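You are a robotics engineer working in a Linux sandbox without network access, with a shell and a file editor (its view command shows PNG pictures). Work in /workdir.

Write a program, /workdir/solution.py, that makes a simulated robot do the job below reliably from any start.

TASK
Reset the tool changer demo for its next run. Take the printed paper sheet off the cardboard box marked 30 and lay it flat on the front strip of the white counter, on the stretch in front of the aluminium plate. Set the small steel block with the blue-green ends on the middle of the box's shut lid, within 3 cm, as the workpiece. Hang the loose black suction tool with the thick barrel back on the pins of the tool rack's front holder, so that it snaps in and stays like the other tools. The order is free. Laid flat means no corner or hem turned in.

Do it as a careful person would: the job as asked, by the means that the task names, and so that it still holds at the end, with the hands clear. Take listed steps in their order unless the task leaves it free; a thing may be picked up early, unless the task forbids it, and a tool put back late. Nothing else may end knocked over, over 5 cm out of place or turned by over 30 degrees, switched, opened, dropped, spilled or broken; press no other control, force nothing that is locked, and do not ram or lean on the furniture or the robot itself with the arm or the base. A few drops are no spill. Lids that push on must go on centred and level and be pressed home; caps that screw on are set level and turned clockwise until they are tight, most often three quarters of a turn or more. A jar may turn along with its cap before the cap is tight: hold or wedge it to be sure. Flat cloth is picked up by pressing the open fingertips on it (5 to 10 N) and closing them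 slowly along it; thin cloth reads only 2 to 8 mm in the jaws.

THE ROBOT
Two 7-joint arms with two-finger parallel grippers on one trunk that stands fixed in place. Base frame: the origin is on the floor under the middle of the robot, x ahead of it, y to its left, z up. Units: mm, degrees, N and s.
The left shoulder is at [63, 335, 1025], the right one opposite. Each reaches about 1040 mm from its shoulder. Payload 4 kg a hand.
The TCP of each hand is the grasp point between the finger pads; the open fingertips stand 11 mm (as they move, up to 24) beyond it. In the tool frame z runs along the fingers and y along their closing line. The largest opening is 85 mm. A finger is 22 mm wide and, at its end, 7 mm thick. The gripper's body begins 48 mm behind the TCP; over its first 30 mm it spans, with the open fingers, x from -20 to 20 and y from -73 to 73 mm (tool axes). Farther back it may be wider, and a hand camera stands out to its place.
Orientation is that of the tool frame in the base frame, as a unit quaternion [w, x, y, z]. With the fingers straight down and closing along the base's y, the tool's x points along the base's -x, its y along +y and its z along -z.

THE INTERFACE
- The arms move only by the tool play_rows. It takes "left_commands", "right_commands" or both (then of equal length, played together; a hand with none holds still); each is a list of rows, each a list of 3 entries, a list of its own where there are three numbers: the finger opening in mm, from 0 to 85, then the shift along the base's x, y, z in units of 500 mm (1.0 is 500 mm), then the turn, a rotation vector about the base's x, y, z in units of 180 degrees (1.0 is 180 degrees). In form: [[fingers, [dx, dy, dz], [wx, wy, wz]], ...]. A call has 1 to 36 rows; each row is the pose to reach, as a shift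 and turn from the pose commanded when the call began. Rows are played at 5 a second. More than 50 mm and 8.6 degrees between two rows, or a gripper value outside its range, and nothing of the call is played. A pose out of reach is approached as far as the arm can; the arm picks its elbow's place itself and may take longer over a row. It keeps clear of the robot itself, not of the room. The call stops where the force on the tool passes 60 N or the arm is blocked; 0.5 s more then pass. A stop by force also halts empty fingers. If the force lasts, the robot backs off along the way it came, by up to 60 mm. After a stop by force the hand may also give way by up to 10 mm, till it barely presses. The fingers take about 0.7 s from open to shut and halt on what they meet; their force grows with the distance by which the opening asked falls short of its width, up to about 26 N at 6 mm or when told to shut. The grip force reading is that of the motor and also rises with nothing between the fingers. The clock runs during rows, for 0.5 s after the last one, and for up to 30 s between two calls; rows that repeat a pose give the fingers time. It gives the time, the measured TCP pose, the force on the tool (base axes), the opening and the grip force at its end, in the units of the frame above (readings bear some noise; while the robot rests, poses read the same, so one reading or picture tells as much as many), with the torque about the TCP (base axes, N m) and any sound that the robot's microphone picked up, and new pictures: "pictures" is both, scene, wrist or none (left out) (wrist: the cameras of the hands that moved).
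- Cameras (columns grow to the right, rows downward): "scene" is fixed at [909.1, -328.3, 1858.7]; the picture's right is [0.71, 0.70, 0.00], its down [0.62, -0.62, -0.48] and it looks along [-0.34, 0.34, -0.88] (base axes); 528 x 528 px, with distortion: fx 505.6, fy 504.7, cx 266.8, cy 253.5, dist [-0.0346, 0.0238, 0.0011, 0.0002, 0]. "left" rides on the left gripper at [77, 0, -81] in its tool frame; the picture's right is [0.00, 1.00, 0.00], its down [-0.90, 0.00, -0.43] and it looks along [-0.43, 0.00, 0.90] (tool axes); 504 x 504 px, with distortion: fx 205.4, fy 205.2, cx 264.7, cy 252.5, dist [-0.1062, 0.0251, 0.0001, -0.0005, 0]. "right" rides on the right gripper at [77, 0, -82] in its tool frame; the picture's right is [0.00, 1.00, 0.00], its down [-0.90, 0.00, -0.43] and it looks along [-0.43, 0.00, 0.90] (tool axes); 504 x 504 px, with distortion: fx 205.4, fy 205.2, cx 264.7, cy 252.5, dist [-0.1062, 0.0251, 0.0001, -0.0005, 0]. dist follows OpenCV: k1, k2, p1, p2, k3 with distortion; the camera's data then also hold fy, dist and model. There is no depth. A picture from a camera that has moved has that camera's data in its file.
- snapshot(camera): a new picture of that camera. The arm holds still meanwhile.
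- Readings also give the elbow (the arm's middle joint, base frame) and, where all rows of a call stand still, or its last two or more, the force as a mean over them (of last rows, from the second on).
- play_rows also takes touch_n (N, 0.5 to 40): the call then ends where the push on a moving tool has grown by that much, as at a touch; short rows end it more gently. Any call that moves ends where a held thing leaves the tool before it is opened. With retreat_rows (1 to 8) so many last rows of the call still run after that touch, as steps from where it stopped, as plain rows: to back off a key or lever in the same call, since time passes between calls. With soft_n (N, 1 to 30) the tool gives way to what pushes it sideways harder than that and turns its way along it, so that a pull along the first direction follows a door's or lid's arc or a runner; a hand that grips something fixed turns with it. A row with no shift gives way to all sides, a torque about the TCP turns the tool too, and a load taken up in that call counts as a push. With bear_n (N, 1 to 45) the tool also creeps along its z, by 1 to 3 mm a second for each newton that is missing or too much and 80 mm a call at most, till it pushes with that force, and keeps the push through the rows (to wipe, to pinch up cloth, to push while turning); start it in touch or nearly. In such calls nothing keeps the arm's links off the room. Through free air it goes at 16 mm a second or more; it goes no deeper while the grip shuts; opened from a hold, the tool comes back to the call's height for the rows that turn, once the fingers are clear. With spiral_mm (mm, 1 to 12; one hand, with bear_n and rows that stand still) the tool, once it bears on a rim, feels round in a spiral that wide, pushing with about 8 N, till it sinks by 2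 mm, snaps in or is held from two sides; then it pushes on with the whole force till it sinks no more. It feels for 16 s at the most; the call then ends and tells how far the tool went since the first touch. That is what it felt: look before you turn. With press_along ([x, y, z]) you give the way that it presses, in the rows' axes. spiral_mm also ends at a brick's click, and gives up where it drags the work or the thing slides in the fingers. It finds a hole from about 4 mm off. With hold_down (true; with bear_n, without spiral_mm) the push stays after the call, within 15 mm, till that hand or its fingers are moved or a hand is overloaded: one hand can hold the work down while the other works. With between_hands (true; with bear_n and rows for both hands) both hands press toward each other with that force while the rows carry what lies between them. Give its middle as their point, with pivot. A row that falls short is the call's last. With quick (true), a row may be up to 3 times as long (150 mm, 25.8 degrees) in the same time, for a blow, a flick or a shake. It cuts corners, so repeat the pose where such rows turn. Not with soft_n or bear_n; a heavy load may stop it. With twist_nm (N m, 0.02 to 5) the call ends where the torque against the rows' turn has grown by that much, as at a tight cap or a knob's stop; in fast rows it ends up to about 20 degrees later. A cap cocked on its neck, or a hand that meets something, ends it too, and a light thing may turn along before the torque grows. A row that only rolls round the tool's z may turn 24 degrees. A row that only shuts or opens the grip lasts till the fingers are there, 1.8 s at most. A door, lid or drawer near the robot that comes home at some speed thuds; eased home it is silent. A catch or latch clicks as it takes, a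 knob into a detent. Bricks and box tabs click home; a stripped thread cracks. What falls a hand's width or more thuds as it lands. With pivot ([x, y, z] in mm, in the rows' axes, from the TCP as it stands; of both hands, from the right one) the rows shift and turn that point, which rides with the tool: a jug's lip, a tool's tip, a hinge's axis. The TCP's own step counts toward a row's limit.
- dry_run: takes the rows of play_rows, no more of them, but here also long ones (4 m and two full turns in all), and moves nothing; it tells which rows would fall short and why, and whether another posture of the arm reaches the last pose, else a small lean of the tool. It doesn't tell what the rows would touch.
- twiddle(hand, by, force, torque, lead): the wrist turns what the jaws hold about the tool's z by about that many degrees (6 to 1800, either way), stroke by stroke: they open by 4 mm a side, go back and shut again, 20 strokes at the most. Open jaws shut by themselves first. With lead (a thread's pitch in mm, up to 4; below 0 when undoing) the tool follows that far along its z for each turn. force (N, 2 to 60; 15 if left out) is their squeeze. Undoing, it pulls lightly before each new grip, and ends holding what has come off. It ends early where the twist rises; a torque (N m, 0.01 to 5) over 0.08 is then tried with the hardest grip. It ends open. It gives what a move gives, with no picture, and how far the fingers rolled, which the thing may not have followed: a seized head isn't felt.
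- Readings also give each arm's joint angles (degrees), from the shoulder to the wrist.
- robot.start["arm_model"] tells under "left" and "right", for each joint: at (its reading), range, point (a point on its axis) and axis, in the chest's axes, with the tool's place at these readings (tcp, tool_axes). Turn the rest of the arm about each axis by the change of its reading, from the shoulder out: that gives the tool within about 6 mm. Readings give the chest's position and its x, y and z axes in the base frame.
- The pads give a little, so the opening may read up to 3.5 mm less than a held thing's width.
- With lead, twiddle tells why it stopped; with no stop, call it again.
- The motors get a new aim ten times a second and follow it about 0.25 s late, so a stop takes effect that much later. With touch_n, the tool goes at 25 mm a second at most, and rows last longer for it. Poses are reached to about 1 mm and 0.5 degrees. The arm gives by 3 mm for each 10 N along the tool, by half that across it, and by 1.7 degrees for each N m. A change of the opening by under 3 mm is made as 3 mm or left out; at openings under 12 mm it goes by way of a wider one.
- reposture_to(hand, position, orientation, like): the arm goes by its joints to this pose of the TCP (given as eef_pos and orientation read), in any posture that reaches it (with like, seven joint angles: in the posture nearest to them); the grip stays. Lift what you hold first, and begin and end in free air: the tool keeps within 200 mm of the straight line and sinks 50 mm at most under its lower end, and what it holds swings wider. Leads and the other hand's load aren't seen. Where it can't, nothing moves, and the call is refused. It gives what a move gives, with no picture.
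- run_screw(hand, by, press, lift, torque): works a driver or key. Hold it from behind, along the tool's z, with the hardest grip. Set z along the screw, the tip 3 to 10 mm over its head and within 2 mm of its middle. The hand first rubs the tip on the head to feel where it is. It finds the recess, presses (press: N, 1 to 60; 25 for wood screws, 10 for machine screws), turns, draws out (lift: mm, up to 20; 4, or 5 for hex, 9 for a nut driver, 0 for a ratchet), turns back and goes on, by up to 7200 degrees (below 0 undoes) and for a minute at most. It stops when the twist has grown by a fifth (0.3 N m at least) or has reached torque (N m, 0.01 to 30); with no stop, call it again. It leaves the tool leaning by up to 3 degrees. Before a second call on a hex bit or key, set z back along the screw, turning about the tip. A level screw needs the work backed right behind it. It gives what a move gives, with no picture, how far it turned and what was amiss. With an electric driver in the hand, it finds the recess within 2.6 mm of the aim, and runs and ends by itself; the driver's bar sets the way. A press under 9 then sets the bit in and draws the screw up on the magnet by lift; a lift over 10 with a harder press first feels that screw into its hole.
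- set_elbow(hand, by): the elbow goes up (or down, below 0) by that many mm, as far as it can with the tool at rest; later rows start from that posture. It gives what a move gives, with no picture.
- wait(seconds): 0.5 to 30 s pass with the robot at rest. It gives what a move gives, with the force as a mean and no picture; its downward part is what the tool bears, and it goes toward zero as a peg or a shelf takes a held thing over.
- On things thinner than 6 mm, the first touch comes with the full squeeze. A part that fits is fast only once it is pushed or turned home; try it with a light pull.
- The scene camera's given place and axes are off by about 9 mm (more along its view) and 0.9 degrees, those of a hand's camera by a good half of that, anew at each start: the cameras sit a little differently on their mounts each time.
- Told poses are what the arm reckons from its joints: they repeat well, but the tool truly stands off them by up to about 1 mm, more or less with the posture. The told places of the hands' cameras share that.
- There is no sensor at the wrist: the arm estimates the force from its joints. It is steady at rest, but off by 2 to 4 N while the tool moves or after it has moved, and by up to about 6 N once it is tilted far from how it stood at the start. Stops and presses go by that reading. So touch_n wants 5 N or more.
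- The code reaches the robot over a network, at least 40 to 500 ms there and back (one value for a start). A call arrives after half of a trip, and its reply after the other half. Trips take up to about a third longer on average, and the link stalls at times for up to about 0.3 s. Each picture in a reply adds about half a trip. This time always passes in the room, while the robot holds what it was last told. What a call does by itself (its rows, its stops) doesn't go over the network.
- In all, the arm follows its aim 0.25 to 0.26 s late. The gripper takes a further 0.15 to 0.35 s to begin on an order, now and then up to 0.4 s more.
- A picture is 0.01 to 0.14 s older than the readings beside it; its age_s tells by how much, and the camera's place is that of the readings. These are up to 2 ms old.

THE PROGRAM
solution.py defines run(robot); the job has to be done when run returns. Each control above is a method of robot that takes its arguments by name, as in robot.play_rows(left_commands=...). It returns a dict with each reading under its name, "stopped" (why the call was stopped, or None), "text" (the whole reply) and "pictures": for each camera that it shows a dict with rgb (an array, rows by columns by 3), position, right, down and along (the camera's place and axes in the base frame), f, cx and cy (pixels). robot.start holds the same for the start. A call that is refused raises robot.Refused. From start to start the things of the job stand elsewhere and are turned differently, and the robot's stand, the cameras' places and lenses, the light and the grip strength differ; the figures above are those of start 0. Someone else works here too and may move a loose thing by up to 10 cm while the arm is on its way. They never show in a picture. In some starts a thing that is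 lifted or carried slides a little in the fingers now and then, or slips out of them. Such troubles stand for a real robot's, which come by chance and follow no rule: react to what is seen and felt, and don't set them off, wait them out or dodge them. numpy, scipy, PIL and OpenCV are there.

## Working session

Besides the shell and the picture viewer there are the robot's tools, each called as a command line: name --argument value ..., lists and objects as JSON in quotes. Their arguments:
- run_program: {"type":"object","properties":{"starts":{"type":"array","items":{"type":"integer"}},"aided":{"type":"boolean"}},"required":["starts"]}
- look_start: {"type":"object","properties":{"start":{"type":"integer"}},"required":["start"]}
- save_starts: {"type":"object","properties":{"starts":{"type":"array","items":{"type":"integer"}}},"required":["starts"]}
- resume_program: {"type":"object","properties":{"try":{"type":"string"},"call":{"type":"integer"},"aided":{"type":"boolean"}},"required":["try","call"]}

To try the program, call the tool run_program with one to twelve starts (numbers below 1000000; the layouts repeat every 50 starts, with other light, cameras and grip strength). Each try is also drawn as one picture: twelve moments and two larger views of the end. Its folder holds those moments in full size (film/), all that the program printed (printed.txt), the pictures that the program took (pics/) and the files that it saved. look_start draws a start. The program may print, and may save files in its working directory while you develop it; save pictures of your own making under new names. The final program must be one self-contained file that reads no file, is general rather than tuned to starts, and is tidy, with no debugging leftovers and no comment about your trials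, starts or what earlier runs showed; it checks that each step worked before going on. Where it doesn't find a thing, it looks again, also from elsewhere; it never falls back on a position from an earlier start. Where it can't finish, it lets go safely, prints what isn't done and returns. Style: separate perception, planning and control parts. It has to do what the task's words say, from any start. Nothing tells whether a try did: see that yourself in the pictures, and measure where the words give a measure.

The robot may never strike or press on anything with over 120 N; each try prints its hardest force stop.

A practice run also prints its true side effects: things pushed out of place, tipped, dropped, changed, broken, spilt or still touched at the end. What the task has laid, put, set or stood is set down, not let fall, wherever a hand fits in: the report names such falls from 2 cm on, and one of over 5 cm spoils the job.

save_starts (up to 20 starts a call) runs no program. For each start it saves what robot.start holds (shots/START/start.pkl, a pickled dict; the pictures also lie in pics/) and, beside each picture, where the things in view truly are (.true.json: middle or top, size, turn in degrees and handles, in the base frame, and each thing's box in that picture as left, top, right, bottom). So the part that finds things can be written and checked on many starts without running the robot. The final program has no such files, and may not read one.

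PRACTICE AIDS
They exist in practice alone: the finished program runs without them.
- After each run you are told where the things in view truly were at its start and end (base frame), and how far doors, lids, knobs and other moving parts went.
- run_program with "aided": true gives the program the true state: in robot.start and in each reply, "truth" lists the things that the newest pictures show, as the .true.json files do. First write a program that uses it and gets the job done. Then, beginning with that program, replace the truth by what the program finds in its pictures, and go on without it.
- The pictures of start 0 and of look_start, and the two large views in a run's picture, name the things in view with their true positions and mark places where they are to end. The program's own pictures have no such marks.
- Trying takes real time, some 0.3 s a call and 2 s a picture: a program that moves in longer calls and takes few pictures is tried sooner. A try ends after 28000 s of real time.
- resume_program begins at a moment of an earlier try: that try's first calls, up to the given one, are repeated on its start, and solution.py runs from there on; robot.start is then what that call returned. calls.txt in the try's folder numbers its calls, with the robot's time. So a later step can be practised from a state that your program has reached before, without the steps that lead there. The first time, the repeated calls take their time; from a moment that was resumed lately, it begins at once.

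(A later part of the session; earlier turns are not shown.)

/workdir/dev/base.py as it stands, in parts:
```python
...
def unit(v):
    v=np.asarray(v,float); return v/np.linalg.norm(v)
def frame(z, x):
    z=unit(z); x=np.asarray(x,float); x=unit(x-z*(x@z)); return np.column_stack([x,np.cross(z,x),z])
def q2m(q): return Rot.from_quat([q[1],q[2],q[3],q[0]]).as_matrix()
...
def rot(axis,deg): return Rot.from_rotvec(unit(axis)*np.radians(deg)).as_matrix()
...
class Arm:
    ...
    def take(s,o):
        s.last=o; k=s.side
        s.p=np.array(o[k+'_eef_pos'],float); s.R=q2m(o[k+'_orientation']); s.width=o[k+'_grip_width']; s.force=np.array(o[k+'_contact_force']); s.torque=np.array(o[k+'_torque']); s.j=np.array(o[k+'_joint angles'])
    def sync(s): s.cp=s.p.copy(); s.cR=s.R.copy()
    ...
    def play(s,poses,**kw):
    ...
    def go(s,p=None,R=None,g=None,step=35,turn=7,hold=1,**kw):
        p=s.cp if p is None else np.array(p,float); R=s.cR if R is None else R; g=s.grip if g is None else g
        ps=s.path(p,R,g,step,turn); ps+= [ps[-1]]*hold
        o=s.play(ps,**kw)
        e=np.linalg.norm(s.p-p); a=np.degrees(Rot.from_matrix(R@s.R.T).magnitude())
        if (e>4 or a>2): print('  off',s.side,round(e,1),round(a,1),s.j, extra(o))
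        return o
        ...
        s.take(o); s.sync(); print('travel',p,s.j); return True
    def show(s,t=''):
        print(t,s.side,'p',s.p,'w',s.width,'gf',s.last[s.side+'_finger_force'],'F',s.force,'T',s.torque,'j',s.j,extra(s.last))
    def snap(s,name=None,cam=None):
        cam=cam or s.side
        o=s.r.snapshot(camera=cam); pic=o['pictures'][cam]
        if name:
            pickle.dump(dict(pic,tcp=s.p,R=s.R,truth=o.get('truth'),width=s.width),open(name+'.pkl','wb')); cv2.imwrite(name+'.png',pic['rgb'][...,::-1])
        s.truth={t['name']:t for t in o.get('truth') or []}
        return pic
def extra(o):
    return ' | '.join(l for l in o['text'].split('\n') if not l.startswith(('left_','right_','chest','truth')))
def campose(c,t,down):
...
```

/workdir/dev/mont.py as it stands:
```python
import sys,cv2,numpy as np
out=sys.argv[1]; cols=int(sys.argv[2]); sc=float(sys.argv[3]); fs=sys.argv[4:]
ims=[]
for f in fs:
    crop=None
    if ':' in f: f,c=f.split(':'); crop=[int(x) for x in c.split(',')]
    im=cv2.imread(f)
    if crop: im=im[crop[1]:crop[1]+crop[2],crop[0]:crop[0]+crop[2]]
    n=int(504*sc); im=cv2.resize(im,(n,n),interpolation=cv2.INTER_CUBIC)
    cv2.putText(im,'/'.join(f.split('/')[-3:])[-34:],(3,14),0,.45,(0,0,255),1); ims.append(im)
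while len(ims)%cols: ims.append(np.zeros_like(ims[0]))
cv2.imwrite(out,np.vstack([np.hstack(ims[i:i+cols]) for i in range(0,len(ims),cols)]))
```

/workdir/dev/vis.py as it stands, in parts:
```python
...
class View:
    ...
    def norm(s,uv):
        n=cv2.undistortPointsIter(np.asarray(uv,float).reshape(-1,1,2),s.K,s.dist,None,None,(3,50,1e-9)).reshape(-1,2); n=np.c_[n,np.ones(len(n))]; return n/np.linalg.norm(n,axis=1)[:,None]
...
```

View /workdir/pics/a.png

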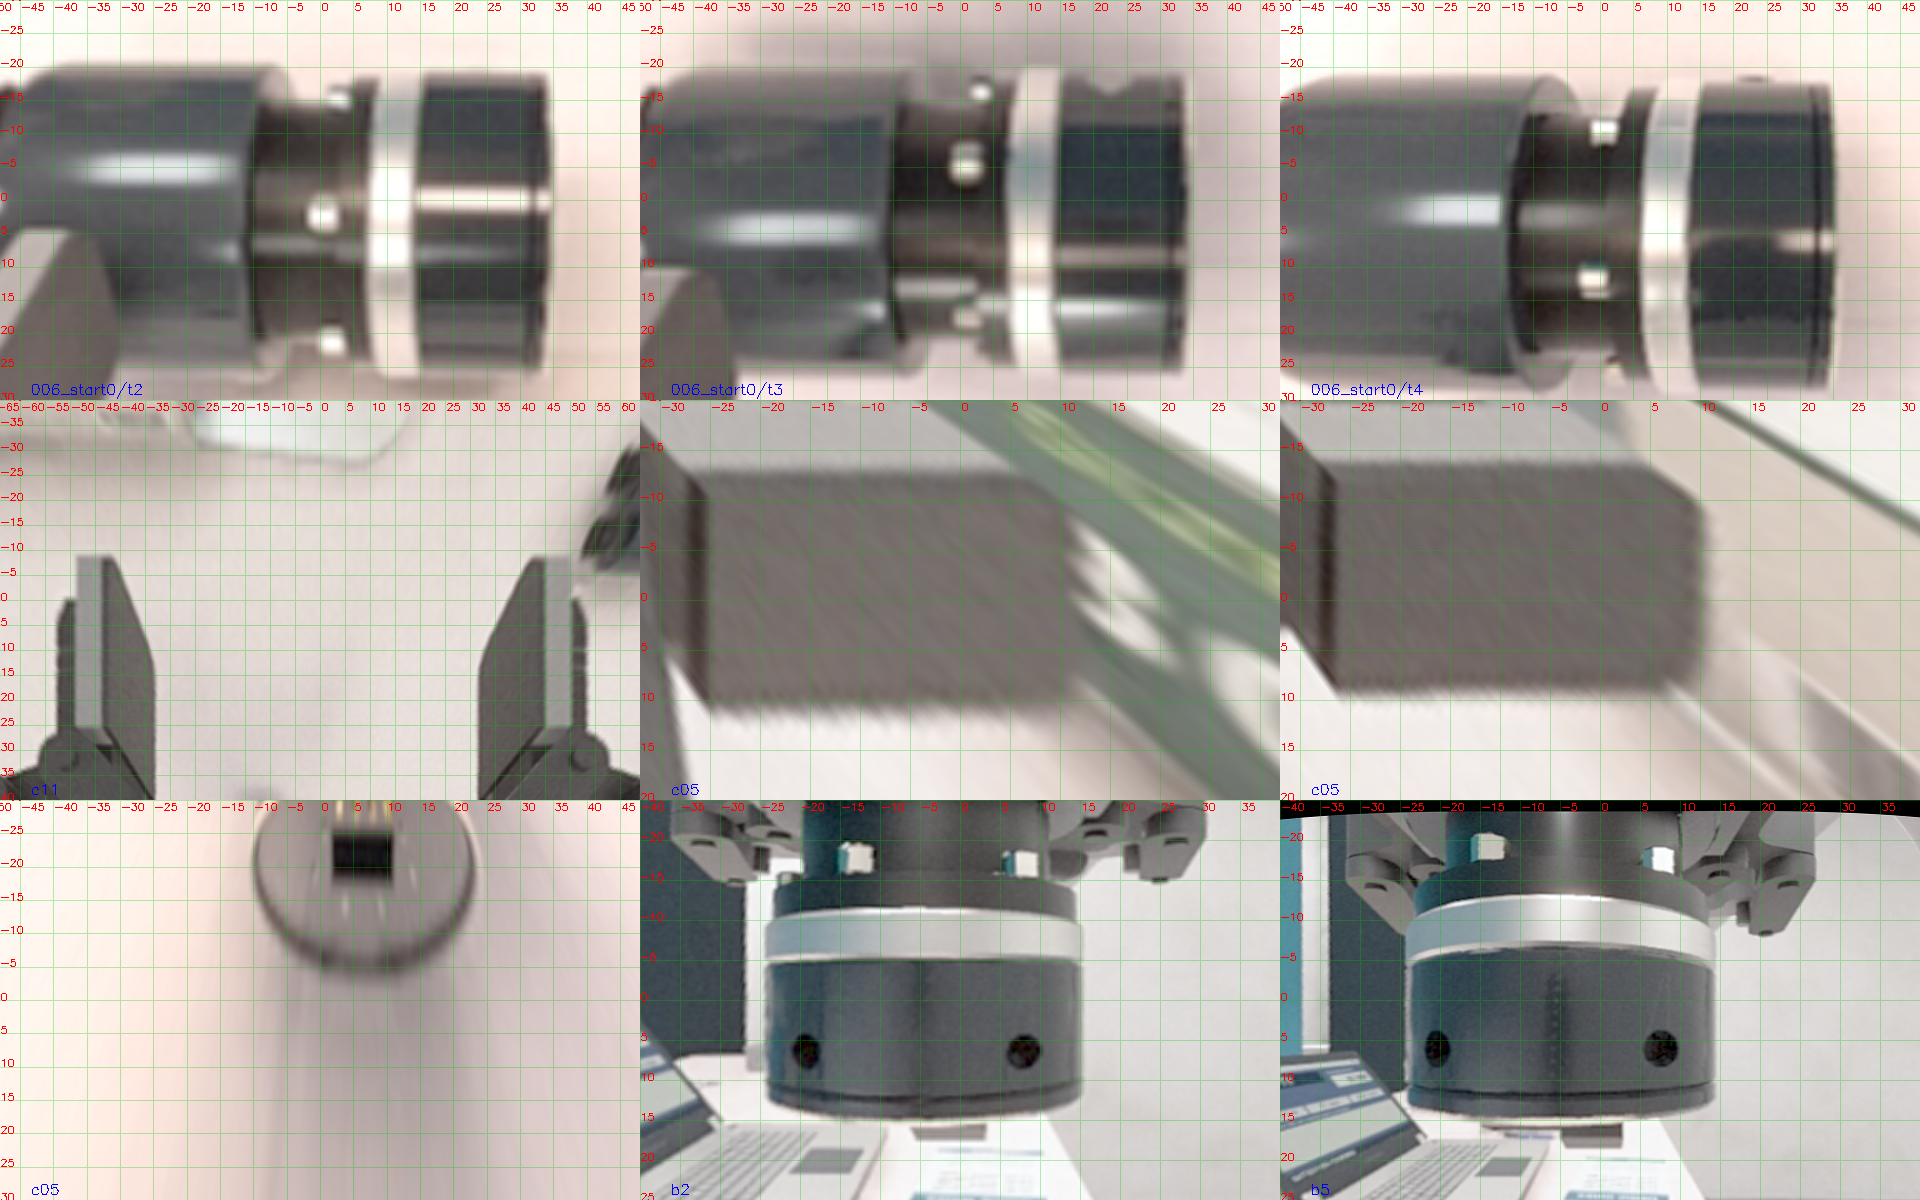

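```bash
cd /workdir/dev; python3 - <<'EOF'
exec(open('vis.py').read())
vs=[View(f) for f in sorted(glob.glob('/workdir/runs/009_start17/[ch]*.pkl'))]
m=np.percentile(np.array([v.rgb for v in vs]),70,axis=0); m=(255*(m/255)**.7).astype(np.uint8)
im=cv2.resize(m[270:,:,::-1],None,fx=3.5,fy=3.5,interpolation=cv2.INTER_CUBIC)
cv2.imwrite('/workdir/pics/a.png',im)
print(vs[0].K,vs[0].dist)
import json
for s in range(0,50,6):
    d=pickle.load(open(f'../shots/{s}/start.pkl','rb'))
    for c in ('left','right'):
        p=d['pictures'][c]; R=q2m(d[c+'_orientation']); print(s,c,p['f'],p['cx'],p['cy'],p['dist'],(p['position']-d[c+'_eef_pos'])@R,p['along']@R,d[c+'_grip_width'],p['rgb'].shape)
EOF
```

```text
[[205.4   0.  264.2]
 [  0.  205.2 252. ]
 [  0.    0.    1. ]] [-0.11  0.03  0.   -0.    0.  ]
0 left 205.4 264.7 252.5 [-0.11  0.03  0.   -0.    0.  ] [ 77.1   -0.04 -81.6 ] [-0.43 -0.    0.9 ] 85.2 (504, 504, 3)
0 right 205.4 264.7 252.5 [-0.11  0.03  0.   -0.    0.  ] [ 77.44   0.06 -81.76] [-0.43 -0.    0.9 ] 85.2 (504, 504, 3)
6 left 205.4 264.7 252.5 [-0.11  0.03  0.   -0.    0.  ] [ 76.84   0.24 -81.75] [-0.43  0.    0.9 ] 85.3 (504, 504, 3)
6 right 205.4 264.7 252.5 [-0.11  0.03  0.   -0.    0.  ] [ 76.5   -0.15 -81.8 ] [-0.43  0.    0.9 ] 85.3 (504, 504, 3)
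12 left 205.4 264.7 252.5 [-0.11  0.03  0.   -0.    0.  ] [ 76.8    0.15 -81.5 ] [-0.43 -0.    0.9 ] 85.1 (504, 504, 3)
12 right 205.4 264.7 252.5 [-0.11  0.03  0.   -0.    0.  ] [ 77.26  -0.3  -81.65] [-0.43 -0.    0.9 ] 85.1 (504, 504, 3)
18 left 205.4 264.7 252.5 [-0.11  0.03  0.   -0.    0.  ] [ 77.1   0.  -81.8] [-0.43 -0.    0.9 ] 85.2 (504, 504, 3)
18 right 205.4 264.7 252.5 [-0.11  0.03  0.   -0.    0.  ] [ 76.97   0.75 -81.85] [-0.43 -0.    0.9 ] 85.2 (504, 504, 3)
24 left 205.4 264.7 252.5 [-0.11  0.03  0.   -0.    0.  ] [ 76.9  -0.5 -81.8] [-0.43 -0.    0.9 ] 85.0 (504, 504, 3)
24 right 205.4 264.7 252.5 [-0.11  0.03  0.   -0.    0.  ] [ 77.7   0.  -81.7] [-0.43  0.    0.9 ] 85.0 (504, 504, 3)
30 left 205.4 264.7 252.5 [-0.11  0.03  0.   -0.    0.  ] [ 76.6   -0.25 -81.6 ] [-0.43  0.    0.9 ] 85.2 (504, 504, 3)
30 right 205.4 264.7 252.5 [-0.11  0.03  0.   -0.    0.  ] [ 77.   -0.6 -81.8] [-0.43  0.    0.9 ] 85.2 (504, 504, 3)
36 left 205.4 264.7 252.5 [-0.11  0.03  0.   -0.    0.  ] [ 77.2  -0.1 -81.6] [-0.43 -0.    0.9 ] 85.1 (504, 504, 3)
36 right 205.4 264.7 252.5 [-0.11  0.03  0.   -0.    0.  ] [ 77.23   0.81 -81.79] [-0.43 -0.    0.9 ] 85.1 (504, 504, 3)
42 left 205.4 264.7 252.5 [-0.11  0.03  0.   -0.    0.  ] [ 76.6   -0.02 -81.7 ] [-0.43  0.    0.9 ] 85.2 (504, 504, 3)
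42 right 205.4 264.7 252.5 [-0.11  0.03  0.   -0.    0.  ] [ 77.3  -0.6 -81.6] [-0.43  0.    0.9 ] 85.2 (504, 504, 3)
48 left 205.4 264.7 252.5 [-0.11  0.03  0.   -0.    0.  ] [ 77.    0.  -81.7] [-0.43  0.    0.9 ] 85.2 (504, 504, 3)
48 right 205.4 264.7 252.5 [-0.11  0.03  0.   -0.    0.  ] [ 77.34   0.   -81.85] [-0.43  0.    0.9 ] 85.2 (504, 504, 3)
```

View /workdir/pics/a.png

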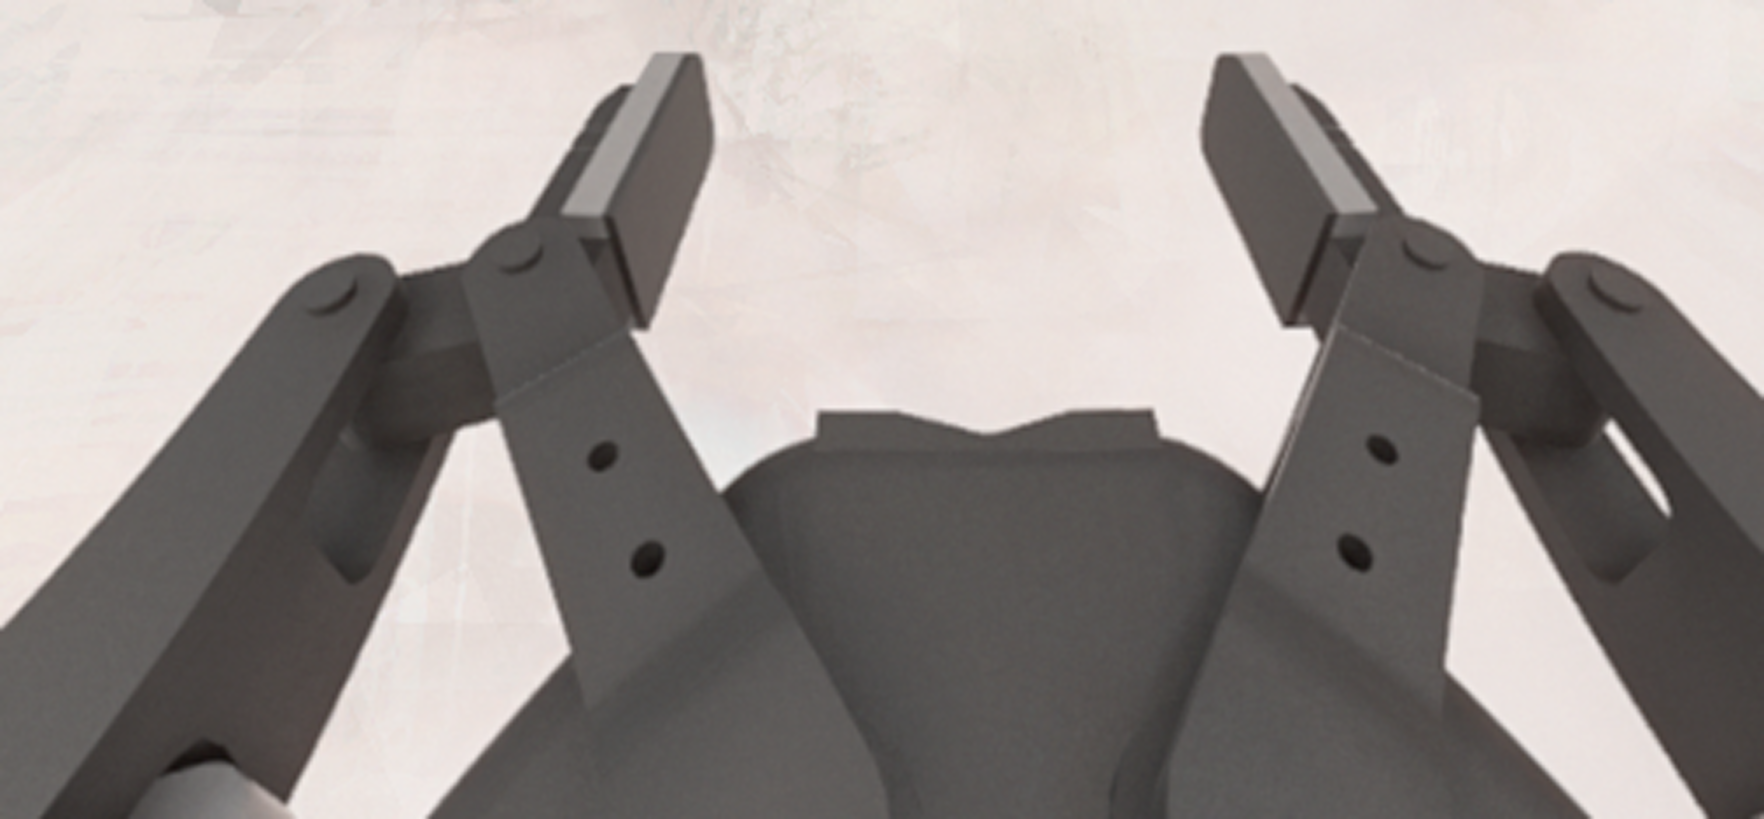

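```bash
cd /workdir/dev; python3 - <<'EOF'
s=open('base.py').read()
s=s.replace("        s.last=o; k=s.side\n","        s.last=o; k=s.side; s.truth={t['name']:t for t in o.get('truth') or []}\n")
s=s.replace("    def show(s","""    def swing(s,p,R,g=None,step=35,**kw):
        p=np.array(p,float); g=s.grip if g is None else g; sh=np.array([60,335 if s.side=='left' else -335,0.])
        def N(q):
            d=unit((q-sh)*[1,1,0]); return frame(d*.6+[0,0,-1],d)
        def split(q,M):
            A=N(q).T@M; z=A[:,2]; ax=np.cross([0,0,1],z); w=ax/max(1e-9,np.linalg.norm(ax))*np.arccos(np.clip(z[2],-1,1))
            B=Rot.from_rotvec(w).as_matrix().T@A; return np.r_[w,np.arctan2(B[1,0],B[0,0])]
        a=split(s.cp,s.cR); b=split(p,R)
        sg=1 if s.side=='left' else -1
        tw=np.radians(sg*(s.j[4]+s.j[6]+s.j[2]*np.cos(np.radians(s.j[3]))))
        if abs(a[3])>2.4 and abs(a[3]-tw)>np.pi: a[3]-=2*np.pi*np.sign(a[3])
        n=int(max(1,np.ceil(np.linalg.norm(p-s.cp)/step),np.ceil((np.degrees(np.linalg.norm(b-a))+np.degrees(Rot.from_matrix(N(p)@N(s.cp).T).magnitude()))/7.5)))
        ps=[]
        for t in np.arange(1,n+1)/n:
            q=s.cp+(p-s.cp)*t; c=a+(b-a)*t; ps.append((q,N(q)@Rot.from_rotvec(c[:3]).as_matrix()@Rot.from_rotvec([0,0,c[3]]).as_matrix(),g))
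        o=s.play(ps+[ps[-1]],**kw)
        if np.linalg.norm(s.p-p)>5: raise RuntimeError('swing %s %s %s'%(s.p,s.j,extra(o)))
        return o
    def tr(s,n):
        t=s.truth.get(n); print('   ',n,t and {k:v for k,v in t.items() if k in('centre','yaw','tilt','own_corners','top_z','lies_open')}); return t
    def show(s""")
s=s.replace("if not l.startswith(('left_','right_','chest','truth'))","if not l.startswith(('left_','right_','chest','truth')) and 'joints allow' not in l")
open('base.py','w').write(s)
EOF
cat > tl.py <<'EOF'
def grasp(O,B,phi,psi,d,e,flip=1):
    r,h,u=B.T; f,s=np.radians([phi,psi]); z0=-u*np.cos(f)+r*np.sin(f); z=z0*np.cos(s)-h*np.sin(s)
    return O-d*h-(22-e)*z,frame(z,flip*h)
HB=rot([0,0,1],-3)@rot([1,0,0],45)
EOF
cat > e1.py <<'EOF'
def run(robot):
    L=Arm(robot,'left'); R=Arm(robot,'right')
    H=np.array(R.truth['front tool holder']['centre']); T=H+[-103,-176,-154]
    L.go([300,330,1200])
    B=rot([0,0,1],180); O=T+35*B[:,1]
    g=(-5,30,52,14); p,G=grasp(O,B,*g)
    R.swing(p-100*G[:,2],G,70); R.snap('a0'); R.show()
    R.go(p,step=15); R.go(g=0,hold=2); R.show('grip'); R.tr('suction tool')
    R.go(p+[-10,0,20]); R.tr('suction tool')
    B2=rot([0,0,1],20)@rot([0,1,0],10); O2=np.array([T[0]-170,T[1]+20,874.])
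    p,G=grasp(O2,B2,*g)
    R.swing(p+[0,0,20],G); R.show(); R.tr('suction tool')
    R.go(p+[0,0,-3],touch_n=6,step=4); R.show('down'); print(R.p-p); R.tr('suction tool')
    R.go(g=66,hold=2); R.tr('suction tool'); R.go(p-80*G[:,2]); R.tr('suction tool'); R.snap('a1')
    t=R.tr('suction tool'); O2=np.array(t['centre'])+35*B2[:,1]
    g=(25,0,8,9); p,G=grasp(O2,B2,*g)
    R.swing(p-70*G[:,2],G,64); R.snap('a2'); R.go(p,step=10); R.show(); R.snap('a3')
    R.go(g=0,hold=2); R.show('grip'); R.snap('a4'); R.tr('suction tool')
    R.go(p+[0,0,40]); R.snap('a5'); R.tr('suction tool')
    S=H+HB@[0,-4,36]; p,G=grasp(S,HB,*g); u=HB[:,2]
    R.swing(p+u*50+[-60,0,0],G); R.go(p+u*50); R.snap('a6'); R.show()
    R.go(p+u*18); R.snap('a7'); R.show(); t=R.tr('suction tool'); print((np.array(t['centre'])-S)@HB)
    for k in range(16,-3,-2):
        R.go(p+u*k,hold=2); print(k,(R.p-p)@HB,R.force@HB,R.torque@HB,extra(R.last)); R.tr('suction tool')
        if np.linalg.norm(R.force)>30: break
    R.snap('a8')
EOF
cat base.py kin.py tl.py e1.py > ../solution.py
```

```text
(no output)
```

run_program --starts '[4]' --aided true

```text
start 4: the program ran to its end; ended at 63 s after 36 calls; force stops 0; side effects: suction tool is still touched; picture: runs/010_start4/film.png
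truly, at the start (base frame, mm): printed paper sheet middle [845.0, 145.0, 918.0], its own corners [[791.0, 227.0, 918.0], [792.0, 63.0, 920.0], [899.0, 63.0, 918.0], [898.0, 228.0, 919.0]], 100% lying open; counter front strip top [605.0, 170.0, 850.0], turned -90.0 degrees; small sample block middle [534.0, -396.0, 859.0], turned 79.0 degrees; box top top [846.0, 145.0, 918.0], turned -90.0 degrees; front tool holder middle [873.0, -40.0, 1028.0], turned 87.0 degrees
truly, at the end (base frame, mm): printed paper sheet middle [845.0, 145.0, 918.0], its own corners [[791.0, 227.0, 918.0], [792.0, 63.0, 920.0], [899.0, 63.0, 918.0], [898.0, 228.0, 919.0]], 100% lying open; counter front strip top [605.0, 170.0, 850.0], turned -90.0 degrees; small sample block middle [534.0, -396.0, 859.0], turned 79.0 degrees; box top top [846.0, 145.0, 918.0], turned -90.0 degrees; front tool holder middle [873.0, -40.0, 1028.0], turned 87.0 degrees; suction tool middle [871.0, -102.0, 1035.0], turned 88.0 degrees; touch probe tool middle [945.0, -99.0, 1032.0], turned 87.0 degrees; short adapter tool middle [1102.0, -90.0, 1049.0], turned 87.0 degrees; white cardboard box lid middle [841.0, 145.0, 916.0], turned to -0.0 degrees (shut 0.0, open 165.0); brass round connector middle [999.0, 55.0, 863.0], turned 1.0 degrees; silver round connector middle [1018.0, 54.0, 863.0], turned -5.0 degrees; white cardboard box middle [846.0, 145.0, 886.0], turned -90.0 degrees; arm power lead middle [1189.0, -52.0, 856.0]; arm signal lead middle [1189.0, -37.0, 857.0]; grey laptop charger plug middle [938.0, -431.0, 862.0], turned 1.0 degrees; grey laptop network plug middle [795.0, -427.0, 862.0], turned 1.0 degrees
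truly, parts that move: grey laptop ctrl key slides from 0 (shut) to 2 (open) mm: -0 at the start, -0 to -0 on the way, -0 at the end; grey laptop shift key slides from 0 (shut) to 2 (open) mm: -0 at the start, -0 to -0 on the way, -0 at the end; grey laptop caps key slides from 0 (shut) to 2 (open) mm: -0 at the start, -0 to -0 on the way, -0 at the end; grey laptop fn key slides from 0 (shut) to 2 (open) mm: -0 at the start, -0 to -0 on the way, -0 at the end; grey laptop tab key slides from 0 (shut) to 2 (open) mm: -0 at the start, -0 to -0 on the way, -0 at the end; grey laptop grave key slides from 0 (shut) to 2 (open) mm: -0 at the start, -0 to -0 on the way, -0 at the end; grey laptop space key slides from 0 (shut) to 2 (open) mm: -0 at the start, -0 to -0 on the way, -0 at the end; right top drawer slides from 0 (shut) to 420 (open) mm: 0 at the start, 0 to 0 on the way, 0 at the end
0, -223.0, 874.0], 'yaw': 110.0, 'tilt': 62}
    suction tool {'centre': [635.0, -223.0, 913.0], 'yaw': 110.0, 'tilt': 62}
 right p [ 864.3 -116.6 1088.7] w 47.3 gf 42.3 F [-0.1  0.1 -3.8] T [ 0.05 -0.51 -0.13] j [  2.3  56.5   2.4  28.  -43.8  66.3  82.7] clock: 44.9
 right p [ 864.8  -94.4 1067.3] w 47.3 gf 43.4 F [-1.5 -0.4 -2.8] T [ 0.16 -0.53 -0.17] j [  4.1  56.6   1.9  31.7 -43.8  62.1  83.9] clock: 47.3
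    suction tool {'centre': [871.0, -105.0, 1039.0], 'yaw': 88.0, 'tilt': 64}
[  1.4  -34.19  17.75]
16 [ 0.87  1.24 16.72] [-0.51 -1.29 -1.54] [ 0.03 -0.4   0.2 ] clock: 49.1
    suction tool {'centre': [871.0, -104.0, 1038.0], 'yaw': 88.0, 'tilt': 64}
14 [ 0.72 -0.11 13.96] [ 0.32 -1.9  -1.5 ] [ 0.23 -0.31  0.3 ] clock: 51.3
    suction tool {'centre': [871.0, -102.0, 1036.0], 'yaw': 88.0, 'tilt': 64}
12 [ 0.62 -0.25 13.83] [ 0.02 -1.56  1.7 ] [ 0.27 -0.36  0.32] clock: 52.6
    suction tool {'centre': [871.0, -102.0, 1035.0], 'yaw': 88.0, 'tilt': 64}
10 [ 0.22 -0.34 13.63] [-0.95 -2.23  4.64] [ 0.27 -0.37  0.29] clock: 54.0
    suction tool {'centre': [871.0, -102.0, 1035.0], 'yaw': 88.0, 'tilt': 64}
  off right 5.6 0.2 [  4.4  56.5   1.7  32.9 -43.9  60.8  84.4] clock: 55.4
8 [ 0.22 -0.34 13.63] [-2.96 -2.73  6.55] [ 0.24 -0.32  0.29] clock: 55.4
    suction tool {'centre': [871.0, -102.0, 1035.0], 'yaw': 88.0, 'tilt': 64}
  off right 7.4 0.3 [  4.4  56.3   1.6  33.3 -43.9  60.5  84.6] clock: 56.8
6 [-0.01  0.15 13.42] [-2.53 -2.5   7.6 ] [ 0.27 -0.37  0.3 ] clock: 56.8
    suction tool {'centre': [871.0, -102.0, 1035.0], 'yaw': 88.0, 'tilt': 64}
  off right 9.3 0.3 [  4.4  56.3   1.5  33.5 -44.   60.3  84.8] clock: 58.2
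4 [-0.02  0.15 13.28] [-4.53 -2.72 10.08] [ 0.31 -0.36  0.33] clock: 58.2
    suction tool {'centre': [871.0, -102.0, 1035.0], 'yaw': 88.0, 'tilt': 64}
  off right 11.4 0.3 [  4.4  56.3   1.5  33.4 -43.9  60.4  84.7] clock: 59.5
2 [-0.02  0.22 13.35] [-6.55 -3.36 11.85] [ 0.32 -0.34  0.34] clock: 59.5
    suction tool {'centre': [871.0, -102.0, 1035.0], 'yaw': 88.0, 'tilt': 64}
  off right 13.2 0.6 [  4.4  56.1   1.4  34.  -44.   59.9  85. ] clock: 60.9
0 [-0.12  0.22 13.22] [-6.81 -2.95 13.27] [ 0.33 -0.36  0.36] clock: 60.9
    suction tool {'centre': [871.0, -102.0, 1035.0], 'yaw': 88.0, 'tilt': 64}
  off right 15.2 0.6 [  4.5  56.    1.5  34.1 -44.   59.8  85. ] clock: 62.3
-2 [-0.23  0.35 13.22] [-8.67 -4.01 16.03] [ 0.32 -0.31  0.36] clock: 62.3
    suction tool {'centre': [871.0, -102.0, 1035.0], 'yaw': 88.0, 'tilt': 64}
```

```bash
cd /workdir/runs/010_start4; head -20 printed.txt; python3 /workdir/dev/mont.py /workdir/pics/b.png 3 1 $(for i in 1 3 4 5 6 8; do echo a$i.png:130,150,280; done)
```

```text
 right p [ 761.8 -253.1  967.2] w 70.3 gf 0.1 F [-1.4  1.6  1.3] T [-0.32 -0.41 -0.11] j [  0.6  62.1  34.2  28.8 -60.4  96.2 -76.3] clock: 11.5
grip right p [ 769.1 -202.9  881.2] w 47.5 gf 42.7 F [-1.   0.5 -2.1] T [ 0.06 -0.33 -0.13] j [  7.1  65.6  35.   38.5 -62.3  85.7 -71.4] clock: 16.3
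    suction tool {'centre': [770.0, -216.0, 874.0], 'yaw': -90.0, 'tilt': 1}
    suction tool {'centre': [761.0, -216.0, 893.0], 'yaw': -90.0, 'tilt': 1}
 right p [ 618.4 -240.5  900.2] w 47.5 gf 41.8 F [ 1.3 -0.2 -2.8] T [0.24 0.33 0.2 ] j [34.8 54.2 24.9 59.8 10.7 82.  93.9] clock: 24.7
    suction tool {'centre': [612.0, -230.0, 892.0], 'yaw': 111.0, 'tilt': 8}
STOP stopped in row 7 (right hand): the force on the tool changed by as much as was asked; the commanded pose now lies on the row's line, as far along as the tool got
  off right 6.4 0.2 [34.8 55.1 24.5 60.9 10.7 80.1 92.9] clock: 26.8 | stopped in row 7 (right hand): the force on the tool changed by as much as was asked; the commanded pose now lies on the row's line, as far along as the tool got
down right p [ 617.9 -240.7  884.1] w 47.5 gf 41.8 F [-2.5  1.5 -2.2] T [-0.02 -0.16  0.42] j [34.8 55.1 24.5 60.9 10.7 80.1 92.9] clock: 26.8 | stopped in row 7 (right hand): the force on the tool changed by as much as was asked; the commanded pose now lies on the row's line, as far along as the tool got
[-0.2  -0.21  3.41]
    suction tool {'centre': [612.0, -230.0, 876.0], 'yaw': 111.0, 'tilt': 7}
    suction tool {'centre': [621.0, -228.0, 874.0], 'yaw': 111.0, 'tilt': 28}
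    suction tool {'centre': [634.0, -223.0, 874.0], 'yaw': 111.0, 'tilt': 61}
    suction tool {'centre': [635.0, -223.0, 874.0], 'yaw': 111.0, 'tilt': 63}
 right p [ 622.8 -198.5  886.5] w 63.6 gf 0.1 F [-1.   1.2  0.6] T [-0.13 -0.26 -0.06] j [ 18.   35.3   9.7  90.6 -12.4  40.3 107.7] clock: 36.0
grip right p [ 622.9 -198.5  887. ] w 47.3 gf 43.3 F [-1.   1.1  0.6] T [-0.1  -0.3  -0.07] j [ 18.   35.2   9.7  90.7 -12.3  40.2 107.6] clock: 38.4
    suction tool {'centre': [635.0, -223.0, 874.0], 'yaw': 110.0, 'tilt': 62}
    suction tool {'centre': [635.0, -223.0, 913.0], 'yaw': 110.0, 'tilt': 62}
 right p [ 864.3 -116.6 1088.7] w 47.3 gf 42.3 F [-0.1  0.1 -3.8] T [ 0.05 -0.51 -0.13] j [  2.3  56.5   2.4  28.  -43.8  66.3  82.7] clock: 44.9
 right p [ 864.8  -94.4 1067.3] w 47.3 gf 43.4 F [-1.5 -0.4 -2.8] T [ 0.16 -0.53 -0.17] j [  4.1  56.6   1.9  31.7 -43.8  62.1  83.9] clock: 47.3
```

View /workdir/pics/b.png

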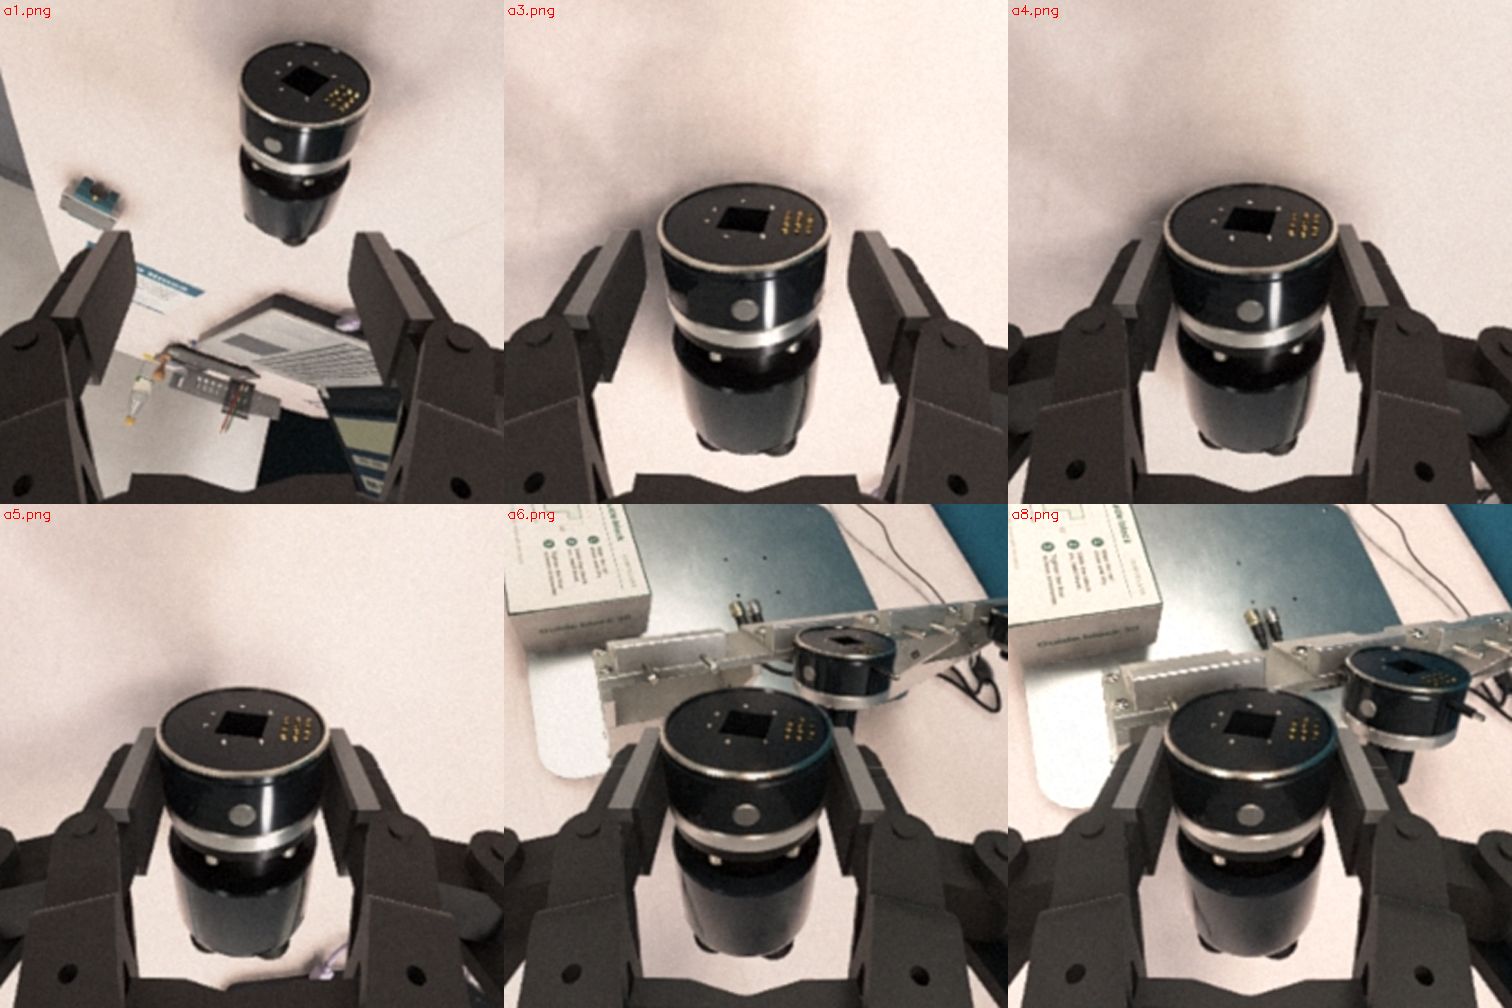

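```bash
cd /workdir/dev; python3 - <<'EOF'
s=open('e1.py').read()
s=s.replace("R.go(p+[0,0,-3],touch_n=6,step=4)","R.go(p+[0,0,-1],step=4)")
s=s.replace("R.go(g=66,hold=2);","R.play([(R.cp,R.cR,w) for w in (44,48,52,56,60,64,64)]);")
s=s.replace("""; R.tr('suction tool')
        if np""","""
        if np""")
s+="""    R.tr('suction tool')
    R.go(g=56,hold=3); R.show(); R.tr('suction tool'); R.go(R.cp-60*G[:,2],step=10); R.snap('a9'); t=R.tr('suction tool');  print((np.array(t['centre'])-S)@HB)
"""
open('e1.py','w').write(s)
EOF
cat base.py kin.py tl.py e1.py > ../solution.py
```

```text
(no output)
```

run_program --starts '[4]' --aided true

```text
start 4: the program ran to its end; ended at 70 s after 39 calls; force stops 0; side effects: none; picture: runs/011_start4/film.png
truly, at the start (base frame, mm): printed paper sheet middle [845.0, 145.0, 918.0], its own corners [[791.0, 227.0, 918.0], [792.0, 63.0, 920.0], [899.0, 63.0, 918.0], [898.0, 228.0, 919.0]], 100% lying open; counter front strip top [605.0, 170.0, 850.0], turned -90.0 degrees; small sample block middle [534.0, -396.0, 859.0], turned 79.0 degrees; box top top [846.0, 145.0, 918.0], turned -90.0 degrees; front tool holder middle [873.0, -40.0, 1028.0], turned 87.0 degrees
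truly, at the end (base frame, mm): printed paper sheet middle [845.0, 145.0, 918.0], its own corners [[791.0, 227.0, 918.0], [792.0, 63.0, 920.0], [899.0, 63.0, 918.0], [898.0, 228.0, 919.0]], 100% lying open; counter front strip top [605.0, 170.0, 850.0], turned -90.0 degrees; small sample block middle [534.0, -396.0, 859.0], turned 79.0 degrees; box top top [846.0, 145.0, 918.0], turned -90.0 degrees; front tool holder middle [873.0, -40.0, 1028.0], turned 87.0 degrees; suction tool middle [871.0, -92.0, 1023.0], turned 87.0 degrees; touch probe tool middle [945.0, -99.0, 1032.0], turned 87.0 degrees; short adapter tool middle [1102.0, -90.0, 1049.0], turned 87.0 degrees; white cardboard box lid middle [841.0, 145.0, 916.0], turned to -0.0 degrees (shut 0.0, open 165.0); brass round connector middle [999.0, 55.0, 863.0], turned 1.0 degrees; white cardboard box middle [846.0, 145.0, 886.0], turned -90.0 degrees; silver round connector middle [1018.0, 54.0, 863.0], turned -5.0 degrees; grey laptop network plug middle [795.0, -427.0, 862.0], turned 1.0 degrees; grey laptop charger plug middle [938.0, -431.0, 862.0], turned 1.0 degrees; grey laptop ctrl key middle [822.0, -462.0, 873.0], slid to -0.0 (shut 0.0, open 2.0); grey laptop grave key middle [893.0, -459.0, 873.0], slid to -0.0 (shut 0.0, open 2.0)
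truly, parts that move: grey laptop ctrl key slides from 0 (shut) to 2 (open) mm: -0 at the start, -0 to -0 on the way, -0 at the end; grey laptop shift key slides from 0 (shut) to 2 (open) mm: -0 at the start, -0 to -0 on the way, -0 at the end; grey laptop caps key slides from 0 (shut) to 2 (open) mm: -0 at the start, -0 to -0 on the way, -0 at the end; grey laptop fn key slides from 0 (shut) to 2 (open) mm: -0 at the start, -0 to -0 on the way, -0 at the end; grey laptop tab key slides from 0 (shut) to 2 (open) mm: -0 at the start, -0 to -0 on the way, -0 at the end; grey laptop grave key slides from 0 (shut) to 2 (open) mm: -0 at the start, -0 to -0 on the way, -0 at the end; grey laptop space key slides from 0 (shut) to 2 (open) mm: -0 at the start, -0 to -0 on the way, -0 at the end; right top drawer slides from 0 (shut) to 420 (open) mm: 0 at the start, 0 to 0 on the way, 0 at the end
30.0, 894.0], 'yaw': 110.0, 'tilt': 10}
down right p [ 618.4 -240.2  880.5] w 47.5 gf 42.4 F [-3.   1.5 -1.2] T [-0.06 -0.25  0.42] j [34.9 55.2 24.5 61.4 10.7 79.4 92.8] clock: 27.3
[ 0.3   0.29 -0.19]
    suction tool {'centre': [613.0, -230.0, 874.0], 'yaw': 110.0, 'tilt': 10}
    suction tool {'centre': [614.0, -229.0, 874.0], 'yaw': 110.0, 'tilt': 11}
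    suction tool {'centre': [614.0, -229.0, 874.0], 'yaw': 110.0, 'tilt': 11}
    suction tool {'centre': [614.0, -229.0, 874.0], 'yaw': 110.0, 'tilt': 11}
 right p [ 601.4 -204.5  886.5] w 63.6 gf 0.1 F [ 0.2 -0.9 -0.5] T [ 0.15 -0.25  0.19] j [ 19.3  32.9  11.6  95.4 -14.5  38.2 110. ] clock: 38.1
grip right p [ 601.6 -204.4  886.6] w 46.8 gf 43.5 F [-0.1 -1.1 -0.6] T [ 0.17 -0.26  0.18] j [ 19.3  32.9  11.7  95.4 -14.4  38.2 110. ] clock: 40.6
    suction tool {'centre': [614.0, -229.0, 874.0], 'yaw': 110.0, 'tilt': 11}
    suction tool {'centre': [614.0, -229.0, 913.0], 'yaw': 110.0, 'tilt': 11}
 right p [ 863.4 -117.1 1088.5] w 46.8 gf 43.9 F [-1.1  0.6 -3.4] T [ 0.09 -0.48 -0.18] j [  2.5  56.2   3.3  28.5 -44.6  66.3  82.9] clock: 47.0
 right p [ 864.8  -95.4 1065.9] w 46.8 gf 43.8 F [-0.4  1.  -2.2] T [-0.08 -0.48 -0.2 ] j [  4.4  56.5   2.8  32.  -44.6  62.2  84.1] clock: 49.4
    suction tool {'centre': [870.0, -106.0, 1038.0], 'yaw': 87.0, 'tilt': 45}
[  0.46 -35.65  17.79]
16 [ 0.57  0.17 15.53] [-1.52 -1.12 -1.57] [-0.01 -0.55  0.32] clock: 52.0
14 [ 0.41  0.45 14.12] [-1.45 -0.83 -2.14] [-0.02 -0.59  0.29] clock: 53.4
12 [ 0.51  0.17 13.83] [-1.36  0.23  1.32] [-0.02 -0.72  0.27] clock: 54.8
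10 [ 0.25 -0.05  9.38] [-1.99  0.07 -2.19] [-0.02 -0.43  0.22] clock: 56.1
8 [ 0.01 -0.27  8.05] [-0.73 -0.59 -1.39] [-0.07 -0.46  0.22] clock: 57.5
6 [-0.    0.37  5.71] [-1.35 -0.26 -1.44] [-0.06 -0.42  0.18] clock: 58.9
4 [-0.15  0.15  4.23] [-1.03 -0.18 -0.95] [-0.06 -0.37  0.2 ] clock: 60.3
2 [0.04 0.51 1.61] [-2.27 -0.15 -1.83] [-0.01 -0.35  0.24] clock: 61.6
0 [-0.06  0.09  1.33] [-1.66  0.51 -0.93] [ 0.01 -0.38  0.23] clock: 63.0
-2 [-0.06  0.16  1.26] [-3.55  0.08  1.48] [ 0.02 -0.37  0.23] clock: 64.4
    suction tool {'centre': [871.0, -93.0, 1026.0], 'yaw': 87.0, 'tilt': 45}
 right p [ 865.2  -82.8 1054.3] w 56.4 gf 0.1 F [-0.4  0.7  1.3] T [-0.08 -0.39 -0.2 ] j [  5.4  57.    2.5  33.2 -44.5  60.2  84.4] clock: 67.2
    suction tool {'centre': [871.0, -92.0, 1023.0], 'yaw': 87.0, 'tilt': 51}
    suction tool {'centre': [871.0, -92.0, 1023.0], 'yaw': 87.0, 'tilt': 51}
[  0.72 -36.33  -2.74]
```

```bash
cd /workdir/dev; sed -n 22,30p ../runs/011_start4/calls.txt; cat > e2.py <<'EOF'
def run(robot):
    R=Arm(robot,'right'); R.grip=0
    H=np.array([873,-40,1028.]); g=(25,0,8,9)
    S=H+HB@[0,-4,36]; p,G=grasp(S,HB,*g); u=HB[:,2]
    def line(a,b,n): return [(a+(b-a)*t,G,0) for t in np.linspace(0,1,n)]
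    for dr,dh in [(0,0),(-1,0),(-2,0),(-3,0),(1,0),(2,0),(0,1),(0,2),(0,3),(0,-1),(0,-2),(0,0)]:
        q=p+HB@[dr,dh,0]
        R.play([(q+u*17,G,0)]*2+line(q+u*17,q+u*8,10)+[(q+u*8,G,0)]*2); print(dr,dh,(R.p-p)@HB,R.force@HB)
        R.play(line(q+u*8,q+u*17,4))
    R.go(p+u*3,step=1)
    for k in range(0,-25,-3):
        R.play(line(R.cp,p+u*k,4)); print(k,(R.p-p)@HB,R.force@HB,R.torque@HB,extra(R.last))
        if np.linalg.norm(R.force)>30: break
    R.snap('a8'); R.tr('suction tool'); R.go(R.p,step=2); R.show()
    R.go(g=56,hold=3); R.show(); R.tr('suction tool'); R.go(R.cp-60*G[:,2],step=10); R.snap('a9'); t=R.tr('suction tool');  print((np.array(t['centre'])-S)@HB)
EOF
cat base.py kin.py tl.py e2.py > ../solution.py
```

```text
22 47.0 s play_rows
23 47.3 s snapshot
24 49.4 s play_rows
25 49.7 s snapshot
26 52.0 s play_rows
27 53.4 s play_rows
28 54.8 s play_rows
29 56.1 s play_rows
30 57.5 s play_rows
```

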